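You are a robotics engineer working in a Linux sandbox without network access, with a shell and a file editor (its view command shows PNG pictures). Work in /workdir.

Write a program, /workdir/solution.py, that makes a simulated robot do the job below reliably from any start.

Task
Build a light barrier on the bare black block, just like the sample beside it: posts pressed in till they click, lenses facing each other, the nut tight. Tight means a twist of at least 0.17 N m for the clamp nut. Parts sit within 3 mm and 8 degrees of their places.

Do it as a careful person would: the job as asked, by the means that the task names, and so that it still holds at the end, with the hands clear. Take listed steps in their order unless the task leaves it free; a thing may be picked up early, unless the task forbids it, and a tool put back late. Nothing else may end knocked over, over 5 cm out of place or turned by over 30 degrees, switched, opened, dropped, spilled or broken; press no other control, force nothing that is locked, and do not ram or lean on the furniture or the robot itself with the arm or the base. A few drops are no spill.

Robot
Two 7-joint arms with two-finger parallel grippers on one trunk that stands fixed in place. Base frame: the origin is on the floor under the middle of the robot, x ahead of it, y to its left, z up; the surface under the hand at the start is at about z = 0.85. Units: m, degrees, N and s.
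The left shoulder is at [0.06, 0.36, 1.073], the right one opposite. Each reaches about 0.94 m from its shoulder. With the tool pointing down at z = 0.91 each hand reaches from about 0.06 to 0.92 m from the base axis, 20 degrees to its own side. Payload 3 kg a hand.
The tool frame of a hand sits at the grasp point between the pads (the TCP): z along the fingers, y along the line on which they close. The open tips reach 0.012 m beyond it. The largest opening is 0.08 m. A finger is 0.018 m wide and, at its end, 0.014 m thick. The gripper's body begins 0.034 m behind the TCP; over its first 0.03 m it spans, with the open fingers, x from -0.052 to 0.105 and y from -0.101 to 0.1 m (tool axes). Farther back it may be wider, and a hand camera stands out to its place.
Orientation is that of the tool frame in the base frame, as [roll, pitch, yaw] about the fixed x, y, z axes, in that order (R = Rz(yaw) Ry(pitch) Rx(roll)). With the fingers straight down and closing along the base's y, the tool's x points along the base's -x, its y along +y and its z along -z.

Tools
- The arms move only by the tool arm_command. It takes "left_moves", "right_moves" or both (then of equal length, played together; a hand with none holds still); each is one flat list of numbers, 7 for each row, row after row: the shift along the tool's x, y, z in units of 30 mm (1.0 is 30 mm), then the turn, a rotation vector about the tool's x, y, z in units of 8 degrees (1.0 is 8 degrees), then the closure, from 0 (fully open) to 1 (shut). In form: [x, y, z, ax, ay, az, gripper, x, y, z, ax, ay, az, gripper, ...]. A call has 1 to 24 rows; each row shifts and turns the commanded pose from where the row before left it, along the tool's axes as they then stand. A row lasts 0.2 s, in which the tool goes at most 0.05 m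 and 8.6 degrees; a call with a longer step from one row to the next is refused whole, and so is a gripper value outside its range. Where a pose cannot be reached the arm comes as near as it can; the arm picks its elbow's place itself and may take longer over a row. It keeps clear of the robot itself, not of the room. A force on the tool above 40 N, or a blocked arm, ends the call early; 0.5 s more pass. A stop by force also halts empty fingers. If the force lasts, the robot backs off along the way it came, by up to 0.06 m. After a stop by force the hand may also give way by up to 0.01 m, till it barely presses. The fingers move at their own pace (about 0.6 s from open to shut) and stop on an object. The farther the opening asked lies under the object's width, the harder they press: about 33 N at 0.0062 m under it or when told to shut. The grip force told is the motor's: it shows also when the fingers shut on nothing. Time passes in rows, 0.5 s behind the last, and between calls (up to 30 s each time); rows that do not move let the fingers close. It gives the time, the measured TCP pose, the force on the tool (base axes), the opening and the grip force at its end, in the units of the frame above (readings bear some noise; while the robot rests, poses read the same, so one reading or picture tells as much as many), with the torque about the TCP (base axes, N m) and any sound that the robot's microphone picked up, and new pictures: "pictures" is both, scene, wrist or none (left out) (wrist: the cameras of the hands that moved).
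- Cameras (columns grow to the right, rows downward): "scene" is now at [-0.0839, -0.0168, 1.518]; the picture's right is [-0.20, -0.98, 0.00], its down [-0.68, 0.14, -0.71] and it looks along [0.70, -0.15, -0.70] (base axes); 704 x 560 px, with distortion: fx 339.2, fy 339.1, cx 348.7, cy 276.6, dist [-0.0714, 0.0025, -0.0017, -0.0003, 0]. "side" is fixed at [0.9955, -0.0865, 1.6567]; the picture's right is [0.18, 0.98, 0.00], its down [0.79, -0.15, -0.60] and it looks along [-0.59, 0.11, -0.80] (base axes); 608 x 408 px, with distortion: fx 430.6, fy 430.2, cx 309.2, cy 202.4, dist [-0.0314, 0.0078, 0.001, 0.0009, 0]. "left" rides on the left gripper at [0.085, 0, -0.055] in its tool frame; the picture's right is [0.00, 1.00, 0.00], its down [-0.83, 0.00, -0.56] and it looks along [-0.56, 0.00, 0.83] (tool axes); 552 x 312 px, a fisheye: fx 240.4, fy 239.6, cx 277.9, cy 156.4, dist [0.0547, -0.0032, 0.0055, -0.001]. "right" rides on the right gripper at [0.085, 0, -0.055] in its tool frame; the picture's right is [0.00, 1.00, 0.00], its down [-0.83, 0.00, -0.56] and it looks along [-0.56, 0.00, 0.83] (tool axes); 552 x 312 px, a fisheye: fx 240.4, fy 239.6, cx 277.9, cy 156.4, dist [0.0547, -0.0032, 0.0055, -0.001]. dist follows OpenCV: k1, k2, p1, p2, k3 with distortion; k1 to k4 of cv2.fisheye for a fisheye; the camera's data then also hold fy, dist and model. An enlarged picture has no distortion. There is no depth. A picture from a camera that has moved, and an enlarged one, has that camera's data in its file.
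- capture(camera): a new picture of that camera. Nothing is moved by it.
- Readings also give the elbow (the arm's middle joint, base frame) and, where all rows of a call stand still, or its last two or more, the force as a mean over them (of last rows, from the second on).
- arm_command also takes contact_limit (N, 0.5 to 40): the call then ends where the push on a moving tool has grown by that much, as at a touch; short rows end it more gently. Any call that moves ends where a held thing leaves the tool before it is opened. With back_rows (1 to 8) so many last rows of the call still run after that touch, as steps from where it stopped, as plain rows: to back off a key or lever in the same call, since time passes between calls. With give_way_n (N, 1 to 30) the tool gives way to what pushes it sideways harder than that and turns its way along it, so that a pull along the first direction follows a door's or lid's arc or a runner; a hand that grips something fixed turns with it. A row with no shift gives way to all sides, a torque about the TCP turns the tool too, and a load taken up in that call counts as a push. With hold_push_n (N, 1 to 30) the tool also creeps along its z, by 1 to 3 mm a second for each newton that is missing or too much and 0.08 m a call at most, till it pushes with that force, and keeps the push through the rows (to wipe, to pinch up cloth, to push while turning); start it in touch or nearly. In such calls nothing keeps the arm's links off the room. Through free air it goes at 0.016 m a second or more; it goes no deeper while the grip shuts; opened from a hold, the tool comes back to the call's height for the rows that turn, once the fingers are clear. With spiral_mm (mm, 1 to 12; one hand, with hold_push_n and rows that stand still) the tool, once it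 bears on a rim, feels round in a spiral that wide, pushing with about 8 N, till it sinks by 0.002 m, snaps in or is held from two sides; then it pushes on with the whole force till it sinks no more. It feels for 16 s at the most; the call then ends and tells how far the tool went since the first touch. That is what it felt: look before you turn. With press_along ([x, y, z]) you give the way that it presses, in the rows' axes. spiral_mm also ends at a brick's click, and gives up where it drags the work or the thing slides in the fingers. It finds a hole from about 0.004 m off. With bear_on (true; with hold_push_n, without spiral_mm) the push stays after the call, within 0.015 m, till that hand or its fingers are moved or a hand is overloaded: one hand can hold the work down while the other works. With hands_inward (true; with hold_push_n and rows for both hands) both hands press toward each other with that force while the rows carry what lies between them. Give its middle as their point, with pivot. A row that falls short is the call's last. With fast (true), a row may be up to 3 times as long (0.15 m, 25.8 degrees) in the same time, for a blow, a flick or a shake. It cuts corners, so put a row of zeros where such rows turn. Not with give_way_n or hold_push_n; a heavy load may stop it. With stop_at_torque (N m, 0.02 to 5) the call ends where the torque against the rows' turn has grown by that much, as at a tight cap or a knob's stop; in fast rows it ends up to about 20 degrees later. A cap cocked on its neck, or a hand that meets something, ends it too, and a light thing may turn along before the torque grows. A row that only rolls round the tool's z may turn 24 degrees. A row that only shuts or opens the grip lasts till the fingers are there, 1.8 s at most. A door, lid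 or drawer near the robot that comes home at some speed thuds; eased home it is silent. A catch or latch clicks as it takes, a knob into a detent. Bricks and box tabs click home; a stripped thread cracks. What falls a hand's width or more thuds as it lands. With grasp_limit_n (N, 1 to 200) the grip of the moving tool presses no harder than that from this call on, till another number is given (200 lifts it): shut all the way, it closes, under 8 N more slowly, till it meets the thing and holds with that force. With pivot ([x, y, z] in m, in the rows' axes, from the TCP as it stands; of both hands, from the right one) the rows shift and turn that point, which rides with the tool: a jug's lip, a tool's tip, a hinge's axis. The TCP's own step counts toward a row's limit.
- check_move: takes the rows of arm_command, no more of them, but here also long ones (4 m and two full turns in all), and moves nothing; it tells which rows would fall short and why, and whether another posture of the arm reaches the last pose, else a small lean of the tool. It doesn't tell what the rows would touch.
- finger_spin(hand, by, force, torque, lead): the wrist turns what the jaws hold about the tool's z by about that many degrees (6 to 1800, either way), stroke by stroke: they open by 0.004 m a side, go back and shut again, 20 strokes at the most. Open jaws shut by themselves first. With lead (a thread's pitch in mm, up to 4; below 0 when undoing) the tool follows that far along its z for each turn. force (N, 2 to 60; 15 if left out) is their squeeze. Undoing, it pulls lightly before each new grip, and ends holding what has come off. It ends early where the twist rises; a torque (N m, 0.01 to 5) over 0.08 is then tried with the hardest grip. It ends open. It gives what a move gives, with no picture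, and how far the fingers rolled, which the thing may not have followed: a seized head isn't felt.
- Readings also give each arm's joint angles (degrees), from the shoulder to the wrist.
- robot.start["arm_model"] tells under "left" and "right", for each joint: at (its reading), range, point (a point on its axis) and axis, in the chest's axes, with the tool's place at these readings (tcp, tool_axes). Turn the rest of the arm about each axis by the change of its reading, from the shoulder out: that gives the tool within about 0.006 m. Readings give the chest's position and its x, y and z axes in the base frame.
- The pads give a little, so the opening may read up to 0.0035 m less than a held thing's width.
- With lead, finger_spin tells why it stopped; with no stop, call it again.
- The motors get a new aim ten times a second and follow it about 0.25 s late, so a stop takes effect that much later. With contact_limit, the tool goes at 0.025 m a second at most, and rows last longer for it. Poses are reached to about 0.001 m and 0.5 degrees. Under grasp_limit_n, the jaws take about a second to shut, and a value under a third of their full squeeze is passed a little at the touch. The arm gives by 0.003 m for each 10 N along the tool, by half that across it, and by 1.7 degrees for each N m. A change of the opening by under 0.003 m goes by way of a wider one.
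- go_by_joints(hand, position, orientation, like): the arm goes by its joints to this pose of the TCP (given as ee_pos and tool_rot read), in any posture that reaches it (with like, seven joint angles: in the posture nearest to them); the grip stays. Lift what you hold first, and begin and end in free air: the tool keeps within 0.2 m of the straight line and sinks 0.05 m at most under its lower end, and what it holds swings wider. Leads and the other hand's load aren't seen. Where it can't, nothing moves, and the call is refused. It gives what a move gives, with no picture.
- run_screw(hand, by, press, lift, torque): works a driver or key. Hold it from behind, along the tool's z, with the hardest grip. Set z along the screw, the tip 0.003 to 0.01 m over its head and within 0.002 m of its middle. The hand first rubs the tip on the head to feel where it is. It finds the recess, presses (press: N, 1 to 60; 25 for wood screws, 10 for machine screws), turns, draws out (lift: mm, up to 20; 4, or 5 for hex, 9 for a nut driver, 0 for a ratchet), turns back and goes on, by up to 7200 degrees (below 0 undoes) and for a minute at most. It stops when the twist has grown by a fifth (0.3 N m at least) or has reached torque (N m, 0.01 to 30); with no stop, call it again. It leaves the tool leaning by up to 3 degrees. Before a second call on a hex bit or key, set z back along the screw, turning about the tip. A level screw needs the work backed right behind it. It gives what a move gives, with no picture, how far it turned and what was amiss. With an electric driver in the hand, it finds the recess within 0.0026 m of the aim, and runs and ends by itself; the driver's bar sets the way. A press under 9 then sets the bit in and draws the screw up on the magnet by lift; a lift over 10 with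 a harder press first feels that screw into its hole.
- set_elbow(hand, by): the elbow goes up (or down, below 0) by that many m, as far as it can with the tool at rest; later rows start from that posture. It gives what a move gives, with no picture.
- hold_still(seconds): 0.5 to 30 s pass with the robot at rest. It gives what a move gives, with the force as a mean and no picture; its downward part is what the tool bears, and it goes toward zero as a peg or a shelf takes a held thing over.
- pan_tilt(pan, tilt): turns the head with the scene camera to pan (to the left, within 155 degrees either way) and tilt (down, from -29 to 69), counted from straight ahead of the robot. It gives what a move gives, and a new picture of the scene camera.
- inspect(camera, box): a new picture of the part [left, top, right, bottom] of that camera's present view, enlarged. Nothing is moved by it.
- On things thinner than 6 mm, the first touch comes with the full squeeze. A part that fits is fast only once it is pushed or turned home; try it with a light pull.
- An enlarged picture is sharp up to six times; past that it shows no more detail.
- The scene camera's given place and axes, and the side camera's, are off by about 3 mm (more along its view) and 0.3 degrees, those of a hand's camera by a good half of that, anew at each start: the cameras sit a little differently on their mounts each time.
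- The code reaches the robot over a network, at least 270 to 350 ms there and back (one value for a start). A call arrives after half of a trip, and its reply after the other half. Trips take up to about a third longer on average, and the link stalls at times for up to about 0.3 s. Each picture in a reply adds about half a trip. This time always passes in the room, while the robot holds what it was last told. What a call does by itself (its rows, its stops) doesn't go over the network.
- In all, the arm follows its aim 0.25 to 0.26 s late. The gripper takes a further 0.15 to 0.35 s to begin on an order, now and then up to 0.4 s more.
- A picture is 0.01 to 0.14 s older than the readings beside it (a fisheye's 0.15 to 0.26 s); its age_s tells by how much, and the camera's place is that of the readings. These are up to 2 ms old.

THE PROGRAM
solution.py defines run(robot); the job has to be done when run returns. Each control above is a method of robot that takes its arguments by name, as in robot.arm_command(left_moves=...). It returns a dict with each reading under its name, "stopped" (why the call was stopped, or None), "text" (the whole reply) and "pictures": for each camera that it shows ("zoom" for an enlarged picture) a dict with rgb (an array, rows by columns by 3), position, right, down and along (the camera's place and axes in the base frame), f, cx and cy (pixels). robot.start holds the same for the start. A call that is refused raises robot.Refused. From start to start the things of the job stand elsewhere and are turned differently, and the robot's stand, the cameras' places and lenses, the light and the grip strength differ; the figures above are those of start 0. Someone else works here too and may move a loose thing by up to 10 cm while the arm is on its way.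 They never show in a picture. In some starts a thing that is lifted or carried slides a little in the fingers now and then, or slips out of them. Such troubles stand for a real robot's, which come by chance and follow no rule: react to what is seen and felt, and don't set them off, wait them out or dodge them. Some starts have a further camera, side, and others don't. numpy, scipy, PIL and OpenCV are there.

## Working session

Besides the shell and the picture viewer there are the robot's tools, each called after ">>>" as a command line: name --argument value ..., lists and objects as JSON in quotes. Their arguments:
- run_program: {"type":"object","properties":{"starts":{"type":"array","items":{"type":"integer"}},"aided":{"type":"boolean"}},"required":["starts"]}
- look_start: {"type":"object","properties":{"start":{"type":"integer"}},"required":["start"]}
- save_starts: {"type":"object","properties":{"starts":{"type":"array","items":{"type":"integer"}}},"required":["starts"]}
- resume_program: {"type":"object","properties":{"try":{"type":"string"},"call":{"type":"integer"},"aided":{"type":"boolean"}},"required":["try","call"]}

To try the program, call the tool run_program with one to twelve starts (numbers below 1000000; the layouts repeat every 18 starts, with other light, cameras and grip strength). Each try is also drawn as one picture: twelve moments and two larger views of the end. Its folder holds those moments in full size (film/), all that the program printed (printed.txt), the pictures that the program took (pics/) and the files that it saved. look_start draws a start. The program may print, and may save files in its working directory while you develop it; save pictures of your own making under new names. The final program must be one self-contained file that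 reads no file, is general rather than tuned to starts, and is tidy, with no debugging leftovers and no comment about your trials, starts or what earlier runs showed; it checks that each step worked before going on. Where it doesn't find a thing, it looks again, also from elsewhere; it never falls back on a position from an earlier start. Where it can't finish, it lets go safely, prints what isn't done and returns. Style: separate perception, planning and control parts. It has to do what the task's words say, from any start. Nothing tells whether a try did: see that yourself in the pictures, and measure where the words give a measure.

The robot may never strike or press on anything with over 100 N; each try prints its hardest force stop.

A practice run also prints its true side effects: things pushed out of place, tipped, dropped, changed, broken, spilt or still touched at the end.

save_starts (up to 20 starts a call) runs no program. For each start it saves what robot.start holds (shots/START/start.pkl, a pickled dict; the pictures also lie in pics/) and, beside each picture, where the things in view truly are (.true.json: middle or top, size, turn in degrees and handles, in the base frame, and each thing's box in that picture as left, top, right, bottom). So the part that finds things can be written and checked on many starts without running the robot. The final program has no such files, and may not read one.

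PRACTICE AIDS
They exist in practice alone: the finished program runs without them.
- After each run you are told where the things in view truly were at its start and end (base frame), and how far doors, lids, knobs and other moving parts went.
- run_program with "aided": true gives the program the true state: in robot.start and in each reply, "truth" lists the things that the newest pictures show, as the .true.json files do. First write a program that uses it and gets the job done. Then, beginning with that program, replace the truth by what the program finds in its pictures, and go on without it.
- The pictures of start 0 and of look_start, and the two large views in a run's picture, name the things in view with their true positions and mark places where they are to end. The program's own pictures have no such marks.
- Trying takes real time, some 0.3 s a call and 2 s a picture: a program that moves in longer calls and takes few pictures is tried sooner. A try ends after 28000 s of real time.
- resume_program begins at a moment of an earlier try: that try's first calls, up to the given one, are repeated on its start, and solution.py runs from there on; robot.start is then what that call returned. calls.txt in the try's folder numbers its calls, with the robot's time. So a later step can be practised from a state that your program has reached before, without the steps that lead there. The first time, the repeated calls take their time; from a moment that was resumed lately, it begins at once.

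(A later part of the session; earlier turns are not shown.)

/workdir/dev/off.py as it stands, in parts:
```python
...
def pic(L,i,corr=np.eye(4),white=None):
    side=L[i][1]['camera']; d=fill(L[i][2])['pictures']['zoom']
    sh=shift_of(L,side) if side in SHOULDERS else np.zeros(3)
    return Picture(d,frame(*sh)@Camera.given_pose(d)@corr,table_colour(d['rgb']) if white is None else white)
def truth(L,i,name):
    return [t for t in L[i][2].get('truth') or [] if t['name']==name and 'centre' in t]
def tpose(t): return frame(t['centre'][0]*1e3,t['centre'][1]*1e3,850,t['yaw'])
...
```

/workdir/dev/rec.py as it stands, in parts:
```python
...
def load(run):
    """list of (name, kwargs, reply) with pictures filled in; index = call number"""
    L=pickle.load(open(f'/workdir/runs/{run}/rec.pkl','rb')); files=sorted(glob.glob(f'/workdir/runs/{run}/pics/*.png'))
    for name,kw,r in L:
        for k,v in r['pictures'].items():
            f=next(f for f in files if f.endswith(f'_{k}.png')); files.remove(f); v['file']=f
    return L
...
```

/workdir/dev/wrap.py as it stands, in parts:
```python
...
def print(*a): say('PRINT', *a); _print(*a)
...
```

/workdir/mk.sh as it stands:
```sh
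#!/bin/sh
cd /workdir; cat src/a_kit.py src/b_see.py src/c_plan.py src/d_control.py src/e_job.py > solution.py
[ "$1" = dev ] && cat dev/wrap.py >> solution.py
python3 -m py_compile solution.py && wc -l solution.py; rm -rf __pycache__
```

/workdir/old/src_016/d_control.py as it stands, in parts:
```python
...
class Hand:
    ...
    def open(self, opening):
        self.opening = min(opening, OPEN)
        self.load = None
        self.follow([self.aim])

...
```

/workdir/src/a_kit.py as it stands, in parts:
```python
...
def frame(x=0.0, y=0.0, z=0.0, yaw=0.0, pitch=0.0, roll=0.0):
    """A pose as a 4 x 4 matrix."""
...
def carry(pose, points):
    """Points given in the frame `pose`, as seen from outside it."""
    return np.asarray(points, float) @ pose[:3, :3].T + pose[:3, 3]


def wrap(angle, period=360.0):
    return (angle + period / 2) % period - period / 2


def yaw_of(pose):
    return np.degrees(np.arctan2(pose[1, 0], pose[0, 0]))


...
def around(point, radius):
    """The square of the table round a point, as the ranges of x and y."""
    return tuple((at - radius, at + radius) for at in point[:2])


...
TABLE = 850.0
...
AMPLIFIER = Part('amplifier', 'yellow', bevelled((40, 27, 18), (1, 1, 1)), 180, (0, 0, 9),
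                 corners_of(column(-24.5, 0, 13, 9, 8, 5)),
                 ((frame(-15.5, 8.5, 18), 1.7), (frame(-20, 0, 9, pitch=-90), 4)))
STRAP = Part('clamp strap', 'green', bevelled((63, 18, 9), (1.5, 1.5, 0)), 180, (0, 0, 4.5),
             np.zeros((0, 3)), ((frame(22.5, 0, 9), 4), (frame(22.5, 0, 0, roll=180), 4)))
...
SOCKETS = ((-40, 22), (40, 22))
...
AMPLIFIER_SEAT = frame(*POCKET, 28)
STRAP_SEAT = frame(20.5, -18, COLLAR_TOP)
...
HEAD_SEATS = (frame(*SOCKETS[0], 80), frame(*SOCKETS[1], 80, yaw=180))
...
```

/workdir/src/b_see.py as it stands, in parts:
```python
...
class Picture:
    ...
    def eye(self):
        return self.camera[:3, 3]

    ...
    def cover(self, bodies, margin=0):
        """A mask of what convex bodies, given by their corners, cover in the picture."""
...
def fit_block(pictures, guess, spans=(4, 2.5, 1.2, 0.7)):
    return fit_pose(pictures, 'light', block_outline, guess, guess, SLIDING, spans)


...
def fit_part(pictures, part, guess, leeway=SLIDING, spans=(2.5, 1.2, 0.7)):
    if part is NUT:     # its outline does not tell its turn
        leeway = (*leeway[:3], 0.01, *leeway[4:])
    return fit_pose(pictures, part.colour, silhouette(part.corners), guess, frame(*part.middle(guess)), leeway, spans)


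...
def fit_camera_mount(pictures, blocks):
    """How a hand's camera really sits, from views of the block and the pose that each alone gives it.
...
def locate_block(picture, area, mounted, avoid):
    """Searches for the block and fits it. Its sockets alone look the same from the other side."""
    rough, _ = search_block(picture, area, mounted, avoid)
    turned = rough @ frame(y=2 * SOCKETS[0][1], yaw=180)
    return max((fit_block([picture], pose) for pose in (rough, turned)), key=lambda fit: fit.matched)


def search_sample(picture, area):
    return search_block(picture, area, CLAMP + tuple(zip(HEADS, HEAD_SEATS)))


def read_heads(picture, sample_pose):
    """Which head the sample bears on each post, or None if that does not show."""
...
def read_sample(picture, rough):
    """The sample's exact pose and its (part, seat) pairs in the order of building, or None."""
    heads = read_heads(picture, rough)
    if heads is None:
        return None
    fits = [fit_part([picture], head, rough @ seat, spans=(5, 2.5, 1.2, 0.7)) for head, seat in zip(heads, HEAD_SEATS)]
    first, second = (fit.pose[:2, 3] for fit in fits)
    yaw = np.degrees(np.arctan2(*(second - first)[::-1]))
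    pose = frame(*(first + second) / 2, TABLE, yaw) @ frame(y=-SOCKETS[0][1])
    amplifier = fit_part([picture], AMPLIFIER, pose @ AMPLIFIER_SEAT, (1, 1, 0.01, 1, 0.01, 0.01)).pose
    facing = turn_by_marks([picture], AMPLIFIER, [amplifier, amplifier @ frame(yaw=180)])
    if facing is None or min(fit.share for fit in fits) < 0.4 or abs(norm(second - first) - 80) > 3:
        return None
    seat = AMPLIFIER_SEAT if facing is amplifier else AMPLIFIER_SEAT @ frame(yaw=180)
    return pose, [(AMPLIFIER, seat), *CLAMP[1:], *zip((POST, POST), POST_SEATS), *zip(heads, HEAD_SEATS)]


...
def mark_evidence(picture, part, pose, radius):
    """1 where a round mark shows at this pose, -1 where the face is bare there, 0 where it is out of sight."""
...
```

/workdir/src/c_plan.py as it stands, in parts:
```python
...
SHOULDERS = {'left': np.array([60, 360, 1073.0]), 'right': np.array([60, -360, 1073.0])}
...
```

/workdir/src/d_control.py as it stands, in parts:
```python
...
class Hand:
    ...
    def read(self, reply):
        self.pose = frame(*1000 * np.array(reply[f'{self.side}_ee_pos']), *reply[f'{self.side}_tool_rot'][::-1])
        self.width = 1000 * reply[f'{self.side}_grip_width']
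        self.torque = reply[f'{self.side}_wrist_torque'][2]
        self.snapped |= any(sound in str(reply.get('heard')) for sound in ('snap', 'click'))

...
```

```bash
cd /workdir/dev && cat > t_cal.py <<'E'
from off import *
for run in sorted(glob.glob('/workdir/runs/016_start*'))[:5]:
    run=run.split('/')[-1]; L=load(run)
    idx=[i for i,(n,kw,r) in enumerate(L[:40]) if n=='inspect' and kw['camera'] in SHOULDERS]
    side=L[idx[0]][1]['camera']; T=tpose(truth(L,idx[2],'barrier block')[0]); S=tpose(truth(L,0,'sample barrier')[0]) if truth(L,0,'sample barrier') else frame()
    ps=[pic(L,i) for i in idx[:3]]; t0=time.time()
    fs=[locate_block(p,around(T[:3,3]+[8,-5,0],40),[],[S]) for p in ps]
    m=fit_camera_mount(ps,[f.pose for f in fs])
    for p in ps: p.camera=p.camera@m.pose
    g=fit_block(ps,fs[-1].pose)
    print(run,idx[:6],[(round(f.share,2),f.matched) for f in fs],m.values,round(m.share,2),(g.pose-T)[:2,3],round(wrap(yaw_of(g.pose)-yaw_of(T)),1),round(g.share,2),'%.1fs'%(time.time()-t0))
    for i in idx[3:7]:
        p=pic(L,i,m.pose if L[i][1]['camera']==side else np.eye(4)); r,s=search_sample(p,around(S[:3,3],30))
        if s>0.5:
            x=read_sample(p,r); print('   sample',i,round(s,2),x and ((x[0]-S)[:2,3],[q.colour for q,_ in x[1]],yaw_of(x[1][0][1])))
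E
timeout 300 python3 t_cal.py
```

```text
016_start1 [7, 9, 11, 14, 16, 18] [(np.float64(0.56), 86), (np.float64(0.92), 141), (np.float64(0.91), 140)] [ 0.79 -0.66  0.99  0.    0.02 -0.07 -0.92 -0.22 -0.04] 0.92 [ 0.2  -0.16] -0.5 0.92 1.8s
   sample 14 0.84 None
016_start2 [7, 9, 11, 14, 16, 18] [(np.float64(0.56), 86), (np.float64(0.56), 87), (np.float64(0.68), 104)] [-0.85  0.26 -2.72  0.06  0.05  0.05  0.21 -0.46  0.71] 0.95 [0.26 0.08] 0.5 0.95 0.9s
   sample 14 0.84 None
016_start3 [7, 9, 11, 14, 16, 18] [(np.float64(0.97), 150), (np.float64(0.96), 148), (np.float64(0.95), 147)] [-0.36 -0.37 -0.45 -0.05 -0.09  0.02 -0.19  0.87  0.03] 0.96 [0.64 0.13] 0.2 0.96 0.9s
   sample 14 0.82 None
016_start4 [7, 9, 11, 14, 17, 19] [(np.float64(0.95), 146), (np.float64(0.94), 144), (np.float64(0.97), 150)] [ 0.24  0.37 -0.87  0.01  0.03  0.12 -0.37  0.03  0.08] 0.92 [-0.27 -0.93] -0.5 0.92 1.1s
   sample 14 0.85 None
016_start5 [7, 9, 11, 14, 16, 18] [(np.float64(0.6), 93), (np.float64(0.61), 94), (np.float64(0.73), 113)] [ 0.05 -0.55 -1.75  0.01  0.03 -0.16 -0.04 -0.23 -0.01] 0.97 [0.64 0.34] 0.5 0.97 1.1s
   sample 14 0.8 None
```

```bash
cd /workdir/dev && cat > t_smp.py <<'E'
from off import *
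for run in sorted(glob.glob('/workdir/runs/016_start*'))[:8]:
    run=run.split('/')[-1]; L=load(run)
    S=tpose(truth(L,14,'sample barrier')[0])
    picture=pic(L,14); rough,s=search_sample(picture,around(S[:3,3],30))
    heads=read_heads(picture,rough)
    fits = [fit_part([picture], head, rough @ seat, spans=(5, 2.5, 1.2, 0.7)) for head, seat in zip(heads, HEAD_SEATS)]
    first, second = (fit.pose[:2, 3] for fit in fits)
    yaw = np.degrees(np.arctan2(*(second - first)[::-1]))
    pose = frame(*(first + second) / 2, TABLE, yaw) @ frame(y=-SOCKETS[0][1])
    fa = fit_part([picture], AMPLIFIER, pose @ AMPLIFIER_SEAT, (1, 1, 0.01, 1, 0.01, 0.01)); a=fa.pose
    print(run,[round(f.share,2) for f in fits],round(norm(second-first),1),(pose-S)[:2,3],round(wrap(yaw-yaw_of(S)),1),fa.share,[[round(mark_evidence(picture,AMPLIFIER,P@m,r),2) for m,r in AMPLIFIER.marks] for P in (a,a@frame(yaw=180))])
E
timeout 300 python3 t_smp.py; python3 rec.py 016_start1 pic 1 14
```

```text
016_start1 [np.float64(0.78), np.float64(0.73)] 80.6 [ 0.84 -0.05] -0.0 0.5882352941176471 [[1.0, -0.0], [1.0, 0.0]]
016_start2 [np.float64(0.68), np.float64(0.55)] 78.5 [-0.99  0.16] 0.0 0.49019607843137253 [[1.0, -0.0], [1.0, 0.0]]
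016_start3 [np.float64(0.88), np.float64(0.75)] 80.1 [0.05 1.22] 0.4 0.6764705882352942 [[1.0, -0.0], [1.0, 0.0]]
016_start4 [np.float64(0.87), np.float64(0.73)] 79.2 [ 0.83 -1.32] -0.1 0.7058823529411765 [[1.0, -0.0], [1.0, 0.0]]
016_start5 [np.float64(0.82), np.float64(0.78)] 79.1 [-0.07 -0.38] 0.2 0.7941176470588235 [[1.0, -0.0], [1.0, 0.0]]
016_start6 [np.float64(0.78), np.float64(0.77)] 79.9 [0.49 0.11] -0.1 0.7254901960784313 [[1.0, -0.0], [1.0, 0.0]]
016_start7 [np.float64(0.8), np.float64(0.77)] 79.1 [ 1.02 -0.62] 0.0 0.7549019607843137 [[1.0, -0.0], [1.0, 0.0]]Traceback (most recent call last):
  File "/workdir/dev/t_smp.py", line 7, in <module>
    fits = [fit_part([picture], head, rough @ seat, spans=(5, 2.5, 1.2, 0.7)) for head, seat in zip(heads, HEAD_SEATS)]
                                                                                                ~~~^^^^^^^^^^^^^^^^^^^
TypeError: 'NoneType' object is not iterable
```

View /workdir/pics/a.png

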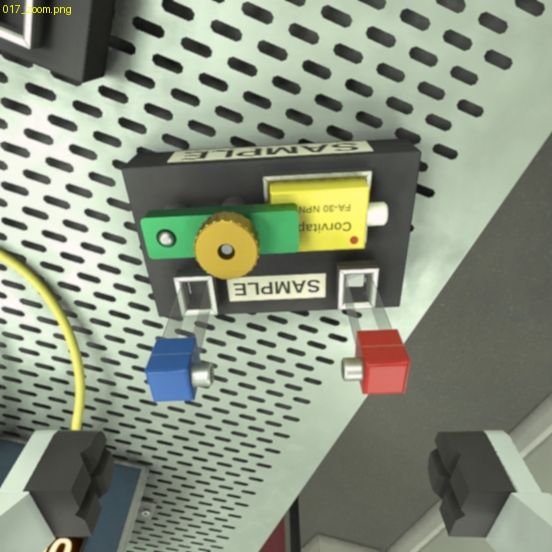

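```bash
cd /workdir && python3 - <<'E'
s=open('src/b_see.py').read()
s=s.replace("""    amplifier = fit_part([picture], AMPLIFIER, pose @ AMPLIFIER_SEAT, (1, 1, 0.01, 1, 0.01, 0.01)).pose
""","""    picture.hidden = picture.cover([carry(pose @ STRAP_SEAT, STRAP.hull)])
    amplifier = fit_part([picture], AMPLIFIER, pose @ AMPLIFIER_SEAT, (1, 1, 0.01, 1, 0.01, 0.01)).pose
""")
open('src/b_see.py','w').write(s)
E
cd dev; timeout 300 python3 t_cal.py | grep sample; cd ..; ./mk.sh dev
```

```text
   sample 14 0.84 (array([-0.29, -0.4 ]), ['yellow', 'green', 'brass', 'clear', 'clear', 'red', 'blue'], np.float64(0.0))
   sample 14 0.84 (array([0.02, 0.48]), ['yellow', 'green', 'brass', 'clear', 'clear', 'red', 'blue'], np.float64(0.0))
   sample 14 0.82 (array([0.12, 0.39]), ['yellow', 'green', 'brass', 'clear', 'clear', 'red', 'blue'], np.float64(0.0))
   sample 14 0.85 (array([ 0.66, -1.03]), ['yellow', 'green', 'brass', 'clear', 'clear', 'red', 'blue'], np.float64(0.0))
   sample 14 0.8 (array([-0.05, -0.2 ]), ['yellow', 'green', 'brass', 'clear', 'clear', 'red', 'blue'], np.float64(0.0))
2185 solution.py
```

>>> run_program --starts '[1,4]' --aided true

```text
start 1: the program ran to its end; ended at 970 s after 555 calls; force stops 0; side effects: none; picture: runs/019_start1/film.png
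truly, at the start (base frame, m): barrier block middle [0.512, 0.095, 0.884], turned -46.0 degrees; sender head middle [0.372, 0.059, 0.86], turned -31.0 degrees; receiver head middle [0.617, 0.017, 0.86], turned 53.0 degrees; fibre amplifier middle [0.391, 0.144, 0.859], turned -169.0 degrees; clamp strap middle [0.683, -0.108, 0.854], turned 94.0 degrees; acrylic post middle [0.694, 0.039, 0.888], turned -28.0 degrees; acrylic post middle [0.737, 0.016, 0.888], turned -28.0 degrees; clamp nut middle [0.572, -0.034, 0.857], turned -136.0 degrees; controller power switch middle [0.699, 0.417, 0.973], turned to 18.0 degrees (shut -18.0, open 18.0); zero button middle [0.767, 0.343, 0.959], slid to -0.0 (shut 0.0, open 0.003); bulb test button middle [0.813, 0.297, 0.959], slid to -0.0 (shut 0.0, open 0.003); seat cable plug middle [0.701, 0.302, 0.878], turned -45.0 degrees; gate cable plug middle [0.653, 0.349, 0.878], turned -45.0 degrees; holder cable plug middle [0.748, 0.254, 0.878], turned -45.0 degrees; sample barrier middle [0.457, 0.263, 0.9], turned -22.0 degrees; post holder middle [0.715, 0.028, 0.86], turned -28.0 degrees
truly, at the end (base frame, m): barrier block middle [0.51, 0.093, 0.884], turned -45.0 degrees; sender head middle [0.5, 0.134, 0.94], turned -45.0 degrees; receiver head middle [0.551, 0.082, 0.94], turned 135.0 degrees; fibre amplifier middle [0.48, 0.098, 0.887], turned -45.0 degrees; clamp strap middle [0.512, 0.066, 0.9], turned -46.0 degrees; acrylic post middle [0.498, 0.137, 0.909], turned -45.0 degrees; acrylic post middle [0.554, 0.08, 0.909], turned -46.0 degrees; clamp nut middle [0.509, 0.068, 0.912], turned -166.0 degrees; sample barrier middle [0.457, 0.263, 0.9], turned -22.0 degrees; controller power switch middle [0.699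, 0.417, 0.973], turned to 18.0 degrees (shut -18.0, open 18.0); gate cable plug middle [0.653, 0.349, 0.878], turned -45.0 degrees
truly, parts that move: controller power switch turns from -18 (shut) to 18 (open) degrees: 18 at the start, 18 to 18 on the way, 18 at the end; zero button slides from 0 (shut) to 3 (open) mm: -0 at the start, -0 to -0 on the way, -0 at the end; bulb test button slides from 0 (shut) to 3 (open) mm: -0 at the start, -0 to -0 on the way, -0 at the end
Trying again: the amplifier is not where it was.
Trying again: the amplifier does not go into its seat.
Trying again: the amplifier does not go into its seat.
Trying again: the amplifier is caught.
Trying again: the left hand cannot get a view.
Trying again: the post holder is not where it was.
The light barrier is built.
t 969.6 calls 555

start 4: the program ran to its end; ended at 741 s after 396 calls; force stops 0; side effects: none; picture: runs/019_start4/film.png
truly, at the start (base frame, m): barrier block middle [0.629, 0.042, 0.884], turned -43.0 degrees; sender head middle [0.669, -0.109, 0.86], turned 103.0 degrees; receiver head middle [0.633, -0.071, 0.86], turned -102.0 degrees; fibre amplifier middle [0.554, -0.023, 0.859], turned -58.0 degrees; clamp strap middle [0.777, -0.146, 0.854], turned 134.0 degrees; acrylic post middle [0.761, -0.062, 0.888], turned -45.0 degrees; acrylic post middle [0.795, -0.096, 0.888], turned -45.0 degrees; clamp nut middle [0.492, -0.037, 0.857], turned -17.0 degrees; controller power switch middle [0.77, 0.346, 0.973], turned to 18.0 degrees (shut -18.0, open 18.0); zero button middle [0.838, 0.273, 0.959], slid to -0.0 (shut 0.0, open 0.003); gate cable plug middle [0.724, 0.279, 0.878], turned -45.0 degrees; bulb test button middle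 [0.884, 0.227, 0.959], slid to -0.0 (shut 0.0, open 0.003); seat cable plug middle [0.771, 0.231, 0.878], turned -45.0 degrees; holder cable plug middle [0.819, 0.183, 0.878], turned -45.0 degrees; sample barrier middle [0.477, 0.125, 0.9], turned -38.0 degrees
truly, at the end (base frame, m): barrier block middle [0.627, 0.041, 0.884], turned -42.0 degrees; sender head middle [0.669, -0.109, 0.86], turned 103.0 degrees; receiver head middle [0.633, -0.071, 0.86], turned -102.0 degrees; fibre amplifier middle [0.597, 0.044, 0.887], turned -42.0 degrees; clamp strap middle [0.777, -0.146, 0.854], turned 134.0 degrees; acrylic post middle [0.761, -0.062, 0.888], turned -45.0 degrees; acrylic post middle [0.795, -0.096, 0.888], turned -45.0 degrees; clamp nut middle [0.492, -0.037, 0.857], turned -17.0 degrees; sample barrier middle [0.477, 0.125, 0.9], turned -38.0 degrees
truly, parts that move: controller power switch turns from -18 (shut) to 18 (open) degrees: 18 at the start, 18 to 18 on the way, 18 at the end; zero button slides from 0 (shut) to 3 (open) mm: -0 at the start, -0 to -0 on the way, -0 at the end; bulb test button slides from 0 (shut) to 3 (open) mm: -0 at the start, -0 to -0 on the way, -0 at the end
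Trying again: the amplifier is not where it was.
Trying again: the amplifier does not go into its seat.
Trying again: the amplifier does not go into its seat.
Trying again: the amplifier does not go into its seat.
Trying again: the amplifier does not go into its seat.
Trying again: the amplifier does not go into its seat.
Trying again: the amplifier is caught.
Trying again: the right hand cannot get a view.
Trying again: the right hand cannot get a view.
Giving up: the right hand cannot get a view.
Not done: the amplifier is not in its place; the clamp strap is not in its place; the clamp nut is not in its place; the post is not in its place; the post is not in its place; the sender head is not in its place; the receiver head is not in its place; the nut is not tight.
t 740.7 calls 396
```

```bash
cd /workdir && python3 dev/ev.py 019; head -130 runs/019_start1/log.txt | cut -c1-230
```

```text
019_start1 |ampL #31 <recheck the amplifier is not where it was> |ampR p31.4 p31.3 p31.2 p31.3 #96 <insert the amplifier does not go into its seat> |ampR p31.9 p31.5 p31.8 p31.5 #169 <insert the amplifier does not go into its seat> |ampR p32.6 p32.7 #212 off(1.1,0.8,t1) p31.9 #224 <insert the amplifier is caught> #252 <view the left hand cannot get a view> |strR p46.1 |nutR p60.9 |posR #398 off(0.6,-15.9,t0) pS28.4 |posR #413 <recheck the post holder is not where it was> |posR #426 off(0.5,-14.7,t1) pS28.1 |senR p80.2 |recR rel |recR p80.1 T-0.020 T0.157 T0.133 T0.203 The light barrier is built.
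019_start4 |ampR l-22 #31 <recheck the amplifier is not where it was> |ampR p31.7 p31.7 p31.8 p31.5 #98 <insert the amplifier does not go into its seat> |ampR p33.1 p32.8 p32.6 p32.8 #158 <insert the amplifier does not go into its seat> |ampR p30.8 p30.8 p30.7 #211 off(0.3,0.2,t3) p31.3 #221 <insert the amplifier does not go into its seat> |ampR p31.8 p31.8 p31.8 p31.7 #283 <insert the amplifier does not go into its seat> |ampR p32.4 p32.3 p32.2 p32.2 #347 <insert the amplifier does not go into its seat> |ampR p31.8 p31.9 #391 <insert the amplifier is caught> #393 <view the right hand cannot get a view> #393 <view the right hand cannot get a view> #393 <view the right hand cannot get a view> Giving up: the right hand cannot get a view. Not done: the amplifier is not in its place; the clamp
   8.5 #6 survey yellow[383.9 143.7] green[ 679.3 -105.4] brass[568.2 -32.4] red[368.3  61.6] blue[611.7  15.9]
   8.5 #6 fit_block [-1.1 -0.4 -0.  -0.9 -0.   0. ] 0.62 n96 err [-5.   0.5  0. ] 0.1
  17.9 #8 locate_block [-0.2  0.  -0.  -2.2 -0.   0. ] 0.58 n89 err [ 0.9 -0.8  0. ] -1.2
  23.0 #10 locate_block [ 0.7 -0.5 -0.  -1.9 -0.  -0. ] 0.59 n91 err [-0.   0.4  0. ] -0.9
  25.8 #12 locate_block [ 0.2 -2.5 -0.  -1.7  0.  -0. ] 0.62 n96 err [0.4 0.4 0. ] -0.7
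  25.8 #12 fit_camera_mount [-0.9 -0.1 -2.2  0.7  0.9 -1.7] 0.97
  25.8 #12 fit_block [ 0.2 -0.2 -0.   0.2 -0.   0. ] 0.97 n448 err [0.4 0.1 0. ] -0.4
  36.4 #15 locate_block [ 1.6 -0.8  0.  -1.7  0.   0. ] 0.94 n145 err [-0.   0.4  0. ] -0.7
  41.1 #17 locate_block [ 0.8  0.3  0.  -1.5 -0.  -0. ] 0.88 n136 err [-0.3 -1.   0. ] -0.5
  45.2 #19 locate_block [-1.5 -0.1  0.  -1.7 -0.   0. ] 0.91 n140 err [ 0.6 -1.   0. ] -0.7
  45.2 #19 fit_camera_mount [ 0.7 -0.7  1.1 -0.1 -0.  -1.3] 0.94
  45.2 #19 fit_block [-0.7  0.2  0.   0.1 -0.   0. ] 0.94 n432 err [ 0.3 -0.4  0. ] -0.6
  45.2 #19 take_stock shift [ 5.3 -0.8  0. ] bare 1559 block [ 0.3 -0.4  0. ] -0.6 ['right', 'left']
  48.1 #21 examine_sample [ 0.  -0.5  0. ] -0.1['yellow', 'green', 'brass', 'clear', 'clear', 'red', 'blue']
  54.2 #23 fit_holder 0.72 n128 err [ 0.9 -0.2  0. ] -0.1
  62.7 #27 locate_part yellow n2 0.97 tilt 1
  62.7 #27 examine_part yellow face 0 tilt 0 err [-0.2  0.   0. ] -0.7
  62.7 #27 plan_step amplifier left cost 3.0 lean 0 tilt 0 at [ 0.  0. 15.] 
  71.9 #31 fit_part yellow [0. 0. 0. 0. 0. 0.] 0.00 err [ 47.8 -59.    0. ] -7.7
  71.9 #31 TROUBLE recheck the amplifier is not where it was
  71.9 #31 PRINT Trying again: the amplifier is not where it was.
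  79.3 #35 locate_part yellow n2 0.94 tilt 0
  79.3 #35 examine_part yellow face 0 tilt 0 err [ 0.2 -0.2  0. ] 0.4
  79.3 #35 plan_step amplifier right cost 4.1 lean 0 tilt 0 at [ 0.  0. 15.] 
  87.7 #39 fit_part yellow [ 0.   0.8  0.  -0.1 -0.   0. ] 0.91 err [0.3 0.6 0. ] 0.4
  90.6 #41 fit_part yellow [-0.  -0.4  0.   0.1 -0.   0. ] 0.84 err [0.3 0.2 0. ] 0.5
  98.0 #47 pick done
 104.0 #50 fit_block [-0.5  0.1  0.   0.2  0.   0. ] 0.87 n90 err [0.  0.1 0. ] -0.4
 104.0 #51 fit_held yellow [ 0.8 -0.1 -0.3 -0.1 -0.1  0.1] 0.88 err [0.7 0.2 0.3] 0.0
 104.0 #51 examine_load w26.0 true-off [ 0.   0.7 -0. ] -0.1
 106.8 #53 fit_held yellow [ 0.7  0.1 -0.7  0.  -0.2  0.1] 0.78 err [ 0.4 -0.5  0.3] 0.4
 106.8 #53 examine_load w26.0 true-off [-0.   0.1 -0.4] 0.4
 117.7 #59     {'hold_push_n': 6, 'spiral_mm': 2} stopped in row 5 (right hand): it sank and bears again, or is held from two sides; the commanded pose is now the measured one []
 117.7 #59 press (6, 2) snap False z 31.4
 117.7 #60 fit_held yellow [-0.5  0.1  0.   0.   1.2  0. ] 0.74 err [-0.5  1.2  0.3] -0.4
 117.7 #60 examine_load w26.0 true-off [-0.2  0.9  0.4] -0.4
 121.4 #63 fit_block [ 0.3  0.  -0.   0.1  0.   0. ] 0.88 n91 err [ 0.3 -0.1  0. ] -0.3
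 121.4 #64 fit_held yellow [ 0.9 -0.2 -0.6 -0.1 -0.1  0. ] 0.81 err [0.9 0.  0.4] -0.3
 121.4 #64 examine_load w26.0 true-off [ 0.2  0.5 -0.2] -0.4
 124.3 #66 fit_held yellow [-0.  -0.1  0.6 -0.  13.4  0. ] 0.89 err [-0.9  0.5 -0.1] -0.3
 124.3 #66 examine_load w26.0 true-off [-0.8  0.3  0.3] -0.4
 138.1 #68     {'hold_push_n': 6, 'spiral_mm': 2} stopped in row 5 (right hand): it sank and bears again, or is held from two sides; the commanded pose is now the measured one []
 138.1 #68 press (6, 2) snap False z 31.3
 138.1 #69 fit_held yellow [ 0.1 -0.2 -0.2  0.   0.4  0. ] 0.76 err [ 0.1 -0.1  0.4] 0.5
 138.1 #69 examine_load w26.0 true-off [-0.2 -0.1  0.3] 0.5
 141.8 #72 fit_block [-0.3 -0.2 -0.  -0.1  0.   0. ] 0.92 n93 err [-0.1  0.   0. ] -0.4
 141.8 #73 fit_held yellow [ 0.3 -0.2 -0.8 -0.1 -0.   0. ] 0.78 err [0.5 0.  0.7] 0.5
 141.8 #73 examine_load w26.0 true-off [ 0.1  0.1 -0.1] 0.4
 144.7 #75 fit_held yellow [ 0.7 -0.  -0.4  0.  -0.2  0. ] 0.76 err [ 0.4 -0.5 -0. ] 0.5
 144.7 #75 examine_load w26.0 true-off [-0.1 -0.  -0.4] 0.5
 157.3 #81     {'hold_push_n': 6, 'spiral_mm': 4} stopped in row 5 (right hand): it sank and bears again, or is held from two sides; the commanded pose is now the measured one []
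 157.3 #81 press (6, 4) snap False z 31.2
 157.3 #82 fit_held yellow [ 0.  -0.1 -0.1 -0.   0.5  0. ] 0.77 err [-0.3 -0.1  0.3] -0.3
 157.3 #82 examine_load w26.0 true-off [-0.4 -0.1  0.2] -0.3
 161.0 #85 fit_block [ 0.   0.1 -0.   0.1  0.   0. ] 0.87 n90 err [-0.   0.1  0. ] -0.4
 161.0 #86 fit_held yellow [ 0.7  0.1 -0.6  0.1 -0.1  0. ] 0.85 err [ 0.1 -0.   0.7] -0.4
 161.0 #86 examine_load w26.0 true-off [-0.3  0.5  0.1] -0.3
 163.8 #88 fit_held yellow [ 0.9 -0.1 -0.5  0.  -0.2  0. ] 0.77 err [ 0.1 -0.2  0.7] -0.3
 163.8 #88 examine_load w26.0 true-off [-0.5  0.4  0.2] -0.3
 187.3 #94 press (6, 6) snap False z 31.3
 187.3 #95 fit_held yellow [-0.2 -0.1 -0.2  0.   0.5  0. ] 0.77 err [-0.1  0.9  0.4] -0.1
 187.3 #95 examine_load w26.0 true-off [-0.   0.8  0.3] -0.1
 189.9 #96 TROUBLE insert the amplifier does not go into its seat
 189.9 #96 PRINT Trying again: the amplifier does not go into its seat.
 194.7 #98 fit_held yellow [ 0.8  0.2 -0.3  0.  -0.7  0. ] 0.94 err [-0.6  0.3  0.3] 0.3
 194.7 #98 examine_load w26.0 true-off [-0.1  0.8 -0.1] 0.3
 197.1 #99     {'contact_limit': 8} stopped in row 4 (right hand): the force on the tool changed by as much as was asked; the commanded pose now lies on the row's line, as far along as t []
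 200.0 #101 set_down done
 206.0 #105 locate_part yellow n2 0.75 tilt 0
 206.0 #105 examine_part yellow face 0 tilt 0 err [0.5 0.7 0. ] -0.0
 206.0 #105 plan_step amplifier right cost 2.9 lean 0 tilt 0 at [ 0.  0. 15.] 
 209.9 #108 fit_part yellow [-0.6  0.1  0.  -0.  -0.   0. ] 0.88 err [-0.1  0.7  0. ] -0.0
 212.8 #110 fit_part yellow [ 0.2 -0.3  0.   0.  -0.   0. ] 0.89 err [0.1 0.4 0. ] 0.0
 220.0 #116 pick done
 226.0 #119 fit_block [ 0.2 -0.3 -0.   0.  -0.   0. ] 0.93 n100 err [-0.1 -0.3  0. ] -0.4
 226.0 #120 fit_held yellow [ 0.6 -0.1  0.9 -0.   0.   0.1] 0.86 err [0.  0.3 0.1] -0.6
 226.0 #120 examine_load w26.4 true-off [-0.5  0.7  1. ] -0.6
 229.0 #122 fit_held yellow [ 0.9  0.2 -0.3  0.2 -0.2 -0. ] 0.82 err [0.  0.  0.2] -0.2
 229.0 #122 examine_load w26.4 true-off [-0.4  0.7 -0.1] 0.0
 234.8 #127 settle left [ 1.6 -0.3 -0. ] 0.3
 241.5 #128     {'hold_push_n': 6, 'spiral_mm': 2} stopped in row 5 (right hand): it sank and bears again, or is held from two sides; the commanded pose is now the measured one []
 241.5 #128 press (6, 2) snap False z 31.9
 241.5 #129 fit_held yellow [-0.3  0.3 -0.   0.1  0.9  0. ] 0.75 err [-0.5  0.6 -0.1] -0.1
 241.5 #129 examine_load w26.4 true-off [-0.1  0.6 -0.1] 0.0
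 245.2 #132 fit_block [-0.2  0.1  0.   0.1  0.   0. ] 0.86 n89 err [-0.2 -0.   0. ] -0.2
 245.2 #133 fit_held yellow [ 0.6 -0.1 -0.6  0.1 -0.1  0. ] 0.86 err [-0.1 -0.3  0.4] 0.4
 245.2 #133 examine_load w26.4 true-off [-0.6  0.1 -0.2] 0.5
 248.1 #135 fit_held yellow [ 0.8  0.2 -0.4  0.2 -0.2  0. ] 0.80 err [0.6 0.1 0.7] 0.4
 248.1 #135 examine_load w26.4 true-off [0.1 0.8 0.3] 0.6
 254.0 #140 settle left [0.5 0.6 0.7] 0.4
 265.4 #141     {'hold_push_n': 6, 'spiral_mm': 2} stopped in row 5 (right hand): it sank and bears again, or is held from two sides; the commanded pose is now the measured one []
 265.4 #141 press (6, 2) snap False z 31.5
 265.4 #142 fit_held yellow [-0.4 -0.1 -0.   0.1  0.9  0. ] 0.76 err [-1.   0.3 -0.5] 0.1
 265.4 #142 examine_load w26.3 true-off [-0.8  0.  -0.5] 0.2
 269.1 #145 fit_block [ 0.1 -1.2 -0.   0.3  0.   0. ] 0.91 n95 err [-0.   0.1  0. ] 0.1
 269.1 #146 fit_held yellow [ 1.   0.  -0.2  0.1 -0.   0.1] 0.85 err [ 0.5 -0.3  0.6] -0.4
 269.1 #146 examine_load w26.3 true-off [-0.2  0.5  0.4] -0.3
 272.0 #148 fit_held yellow [ 0.6 -0.1 -0.7  0.   0.   0. ] 0.81 err [-0.3 -0.5  0.1] 0.2
 272.0 #148 examine_load w26.3 true-off [-0.8 -0.2 -0.6] 0.2
 283.4 #154     {'hold_push_n': 6, 'spiral_mm': 4} stopped in row 5 (right hand): it sank and bears again, or is held from two sides; the commanded pose is now the measured one []
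 283.4 #154 press (6, 4) snap False z 31.8
 283.4 #155 fit_held yellow [-0.1  0.1 -0.   0.1  1.   0. ] 0.76 err [-0.5  0.4 -0.2] 0.2
 283.4 #155 examine_load w26.3 true-off [-0.4  0.5 -0.2] 0.3
 287.2 #158 fit_block [ 0.  -0.1 -0.   0.2  0.   0. ] 0.84 n87 err [-0.1 -0.   0. ] 0.2
 287.2 #159 fit_held yellow [ 0.2 -0.2 -0.1  0.  14.   0. ] 0.92 err [0.2 0.3 0.1] 0.3
 287.2 #159 examine_load w26.3 true-off [-0.   0.2 -0.1] 0.3
 290.0 #161 fit_held yellow [ 0.2  0.  -0.9  0.1 -0.   0. ] 0.79 err [-0.2 -0.2  0.6] 0.2
 290.0 #161 examine_load w26.3 true-off [-0.3 -0.1 -0.2] 0.3
 313.6 #167 press (6, 6) snap False z 31.5
 313.6 #168 fit_held yellow [ 0.4 -0.1 -0.3 -0.   0.6  0. ] 0.81 err [-0.3  0.5 -0.2] 0.2
 313.6 #168 examine_load w26.3 true-off [-0.7  0.8 -0.5] 0.2
 316.3 #169 TROUBLE insert the amplifier does not go into its seat
 316.3 #169 PRINT Trying again: the amplifier does not go into its seat.
 319.0 #171 fit_held yellow [ 1.  -0.1 -0.5 -0.1  0.2  0. ] 0.95 err [0.7 0.2 0.9] 0.1
 319.0 #171 examine_load w26.3 true-off [0.7 0.2 0.9] 0.1
 321.6 #172     {'contact_limit': 8} stopped in row 4 (right hand): the force on the tool changed by as much as was asked; the commanded pose now lies on the row's line, as far along as t []
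 324.2 #174 set_down done
 330.9 #178 locate_part yellow n2 0.87 tilt 178
 330.9 #178 examine_part yellow face 0 tilt 0 err [0.3 0.2 0. ] -0.5
 330.9 #178 plan_step amplifier right cost 2.8 lean 0 tilt 0 at [ 0.  0. 15.] 
 336.9 #181 fit_part yellow [-0.3 -0.3  0.   0.3  0.   0. ] 1.00 err [-0.  -0.1  0. ] -0.2
 339.8 #183 fit_part yellow [-0.1  0.   0.   0.1  0.   0. ] 1.00 err [-0.2 -0.1  0. ] -0.1
 343.9 #186 pick done
 348.0 #189 fit_block [-0.  -0.2  0.   0.3  0.   0. ] 0.80 n83 err [-0.2  0.8  0. ] 0.5
 348.0 #190 fit_held yellow [ 0.6 -0.2 -1.1  0.  -0.1  0. ] 0.84 err [ 0.1  0.2 -0. ] 0.1
 348.0 #190 examine_load w26.5 true-off [ 0.1  0.2 -0. ] 0.1
 350.9 #192 fit_held yellow [-0.1  0.2  0.2  0.1  0.2  0.1] 0.81 err [0.5 0.1 0.7] 0.6
 350.9 #192 examine_load w26.5 true-off [0.7 0.1 0.9] 0.6
 361.5 #198     {'hold_push_n': 6, 'spiral_mm': 2} stopped in row 5 (right hand): it sank and bears again, or is held from two sides; the commanded pose is now the measured one []
 361.5 #198 press (6, 2) snap False z 32.6
```

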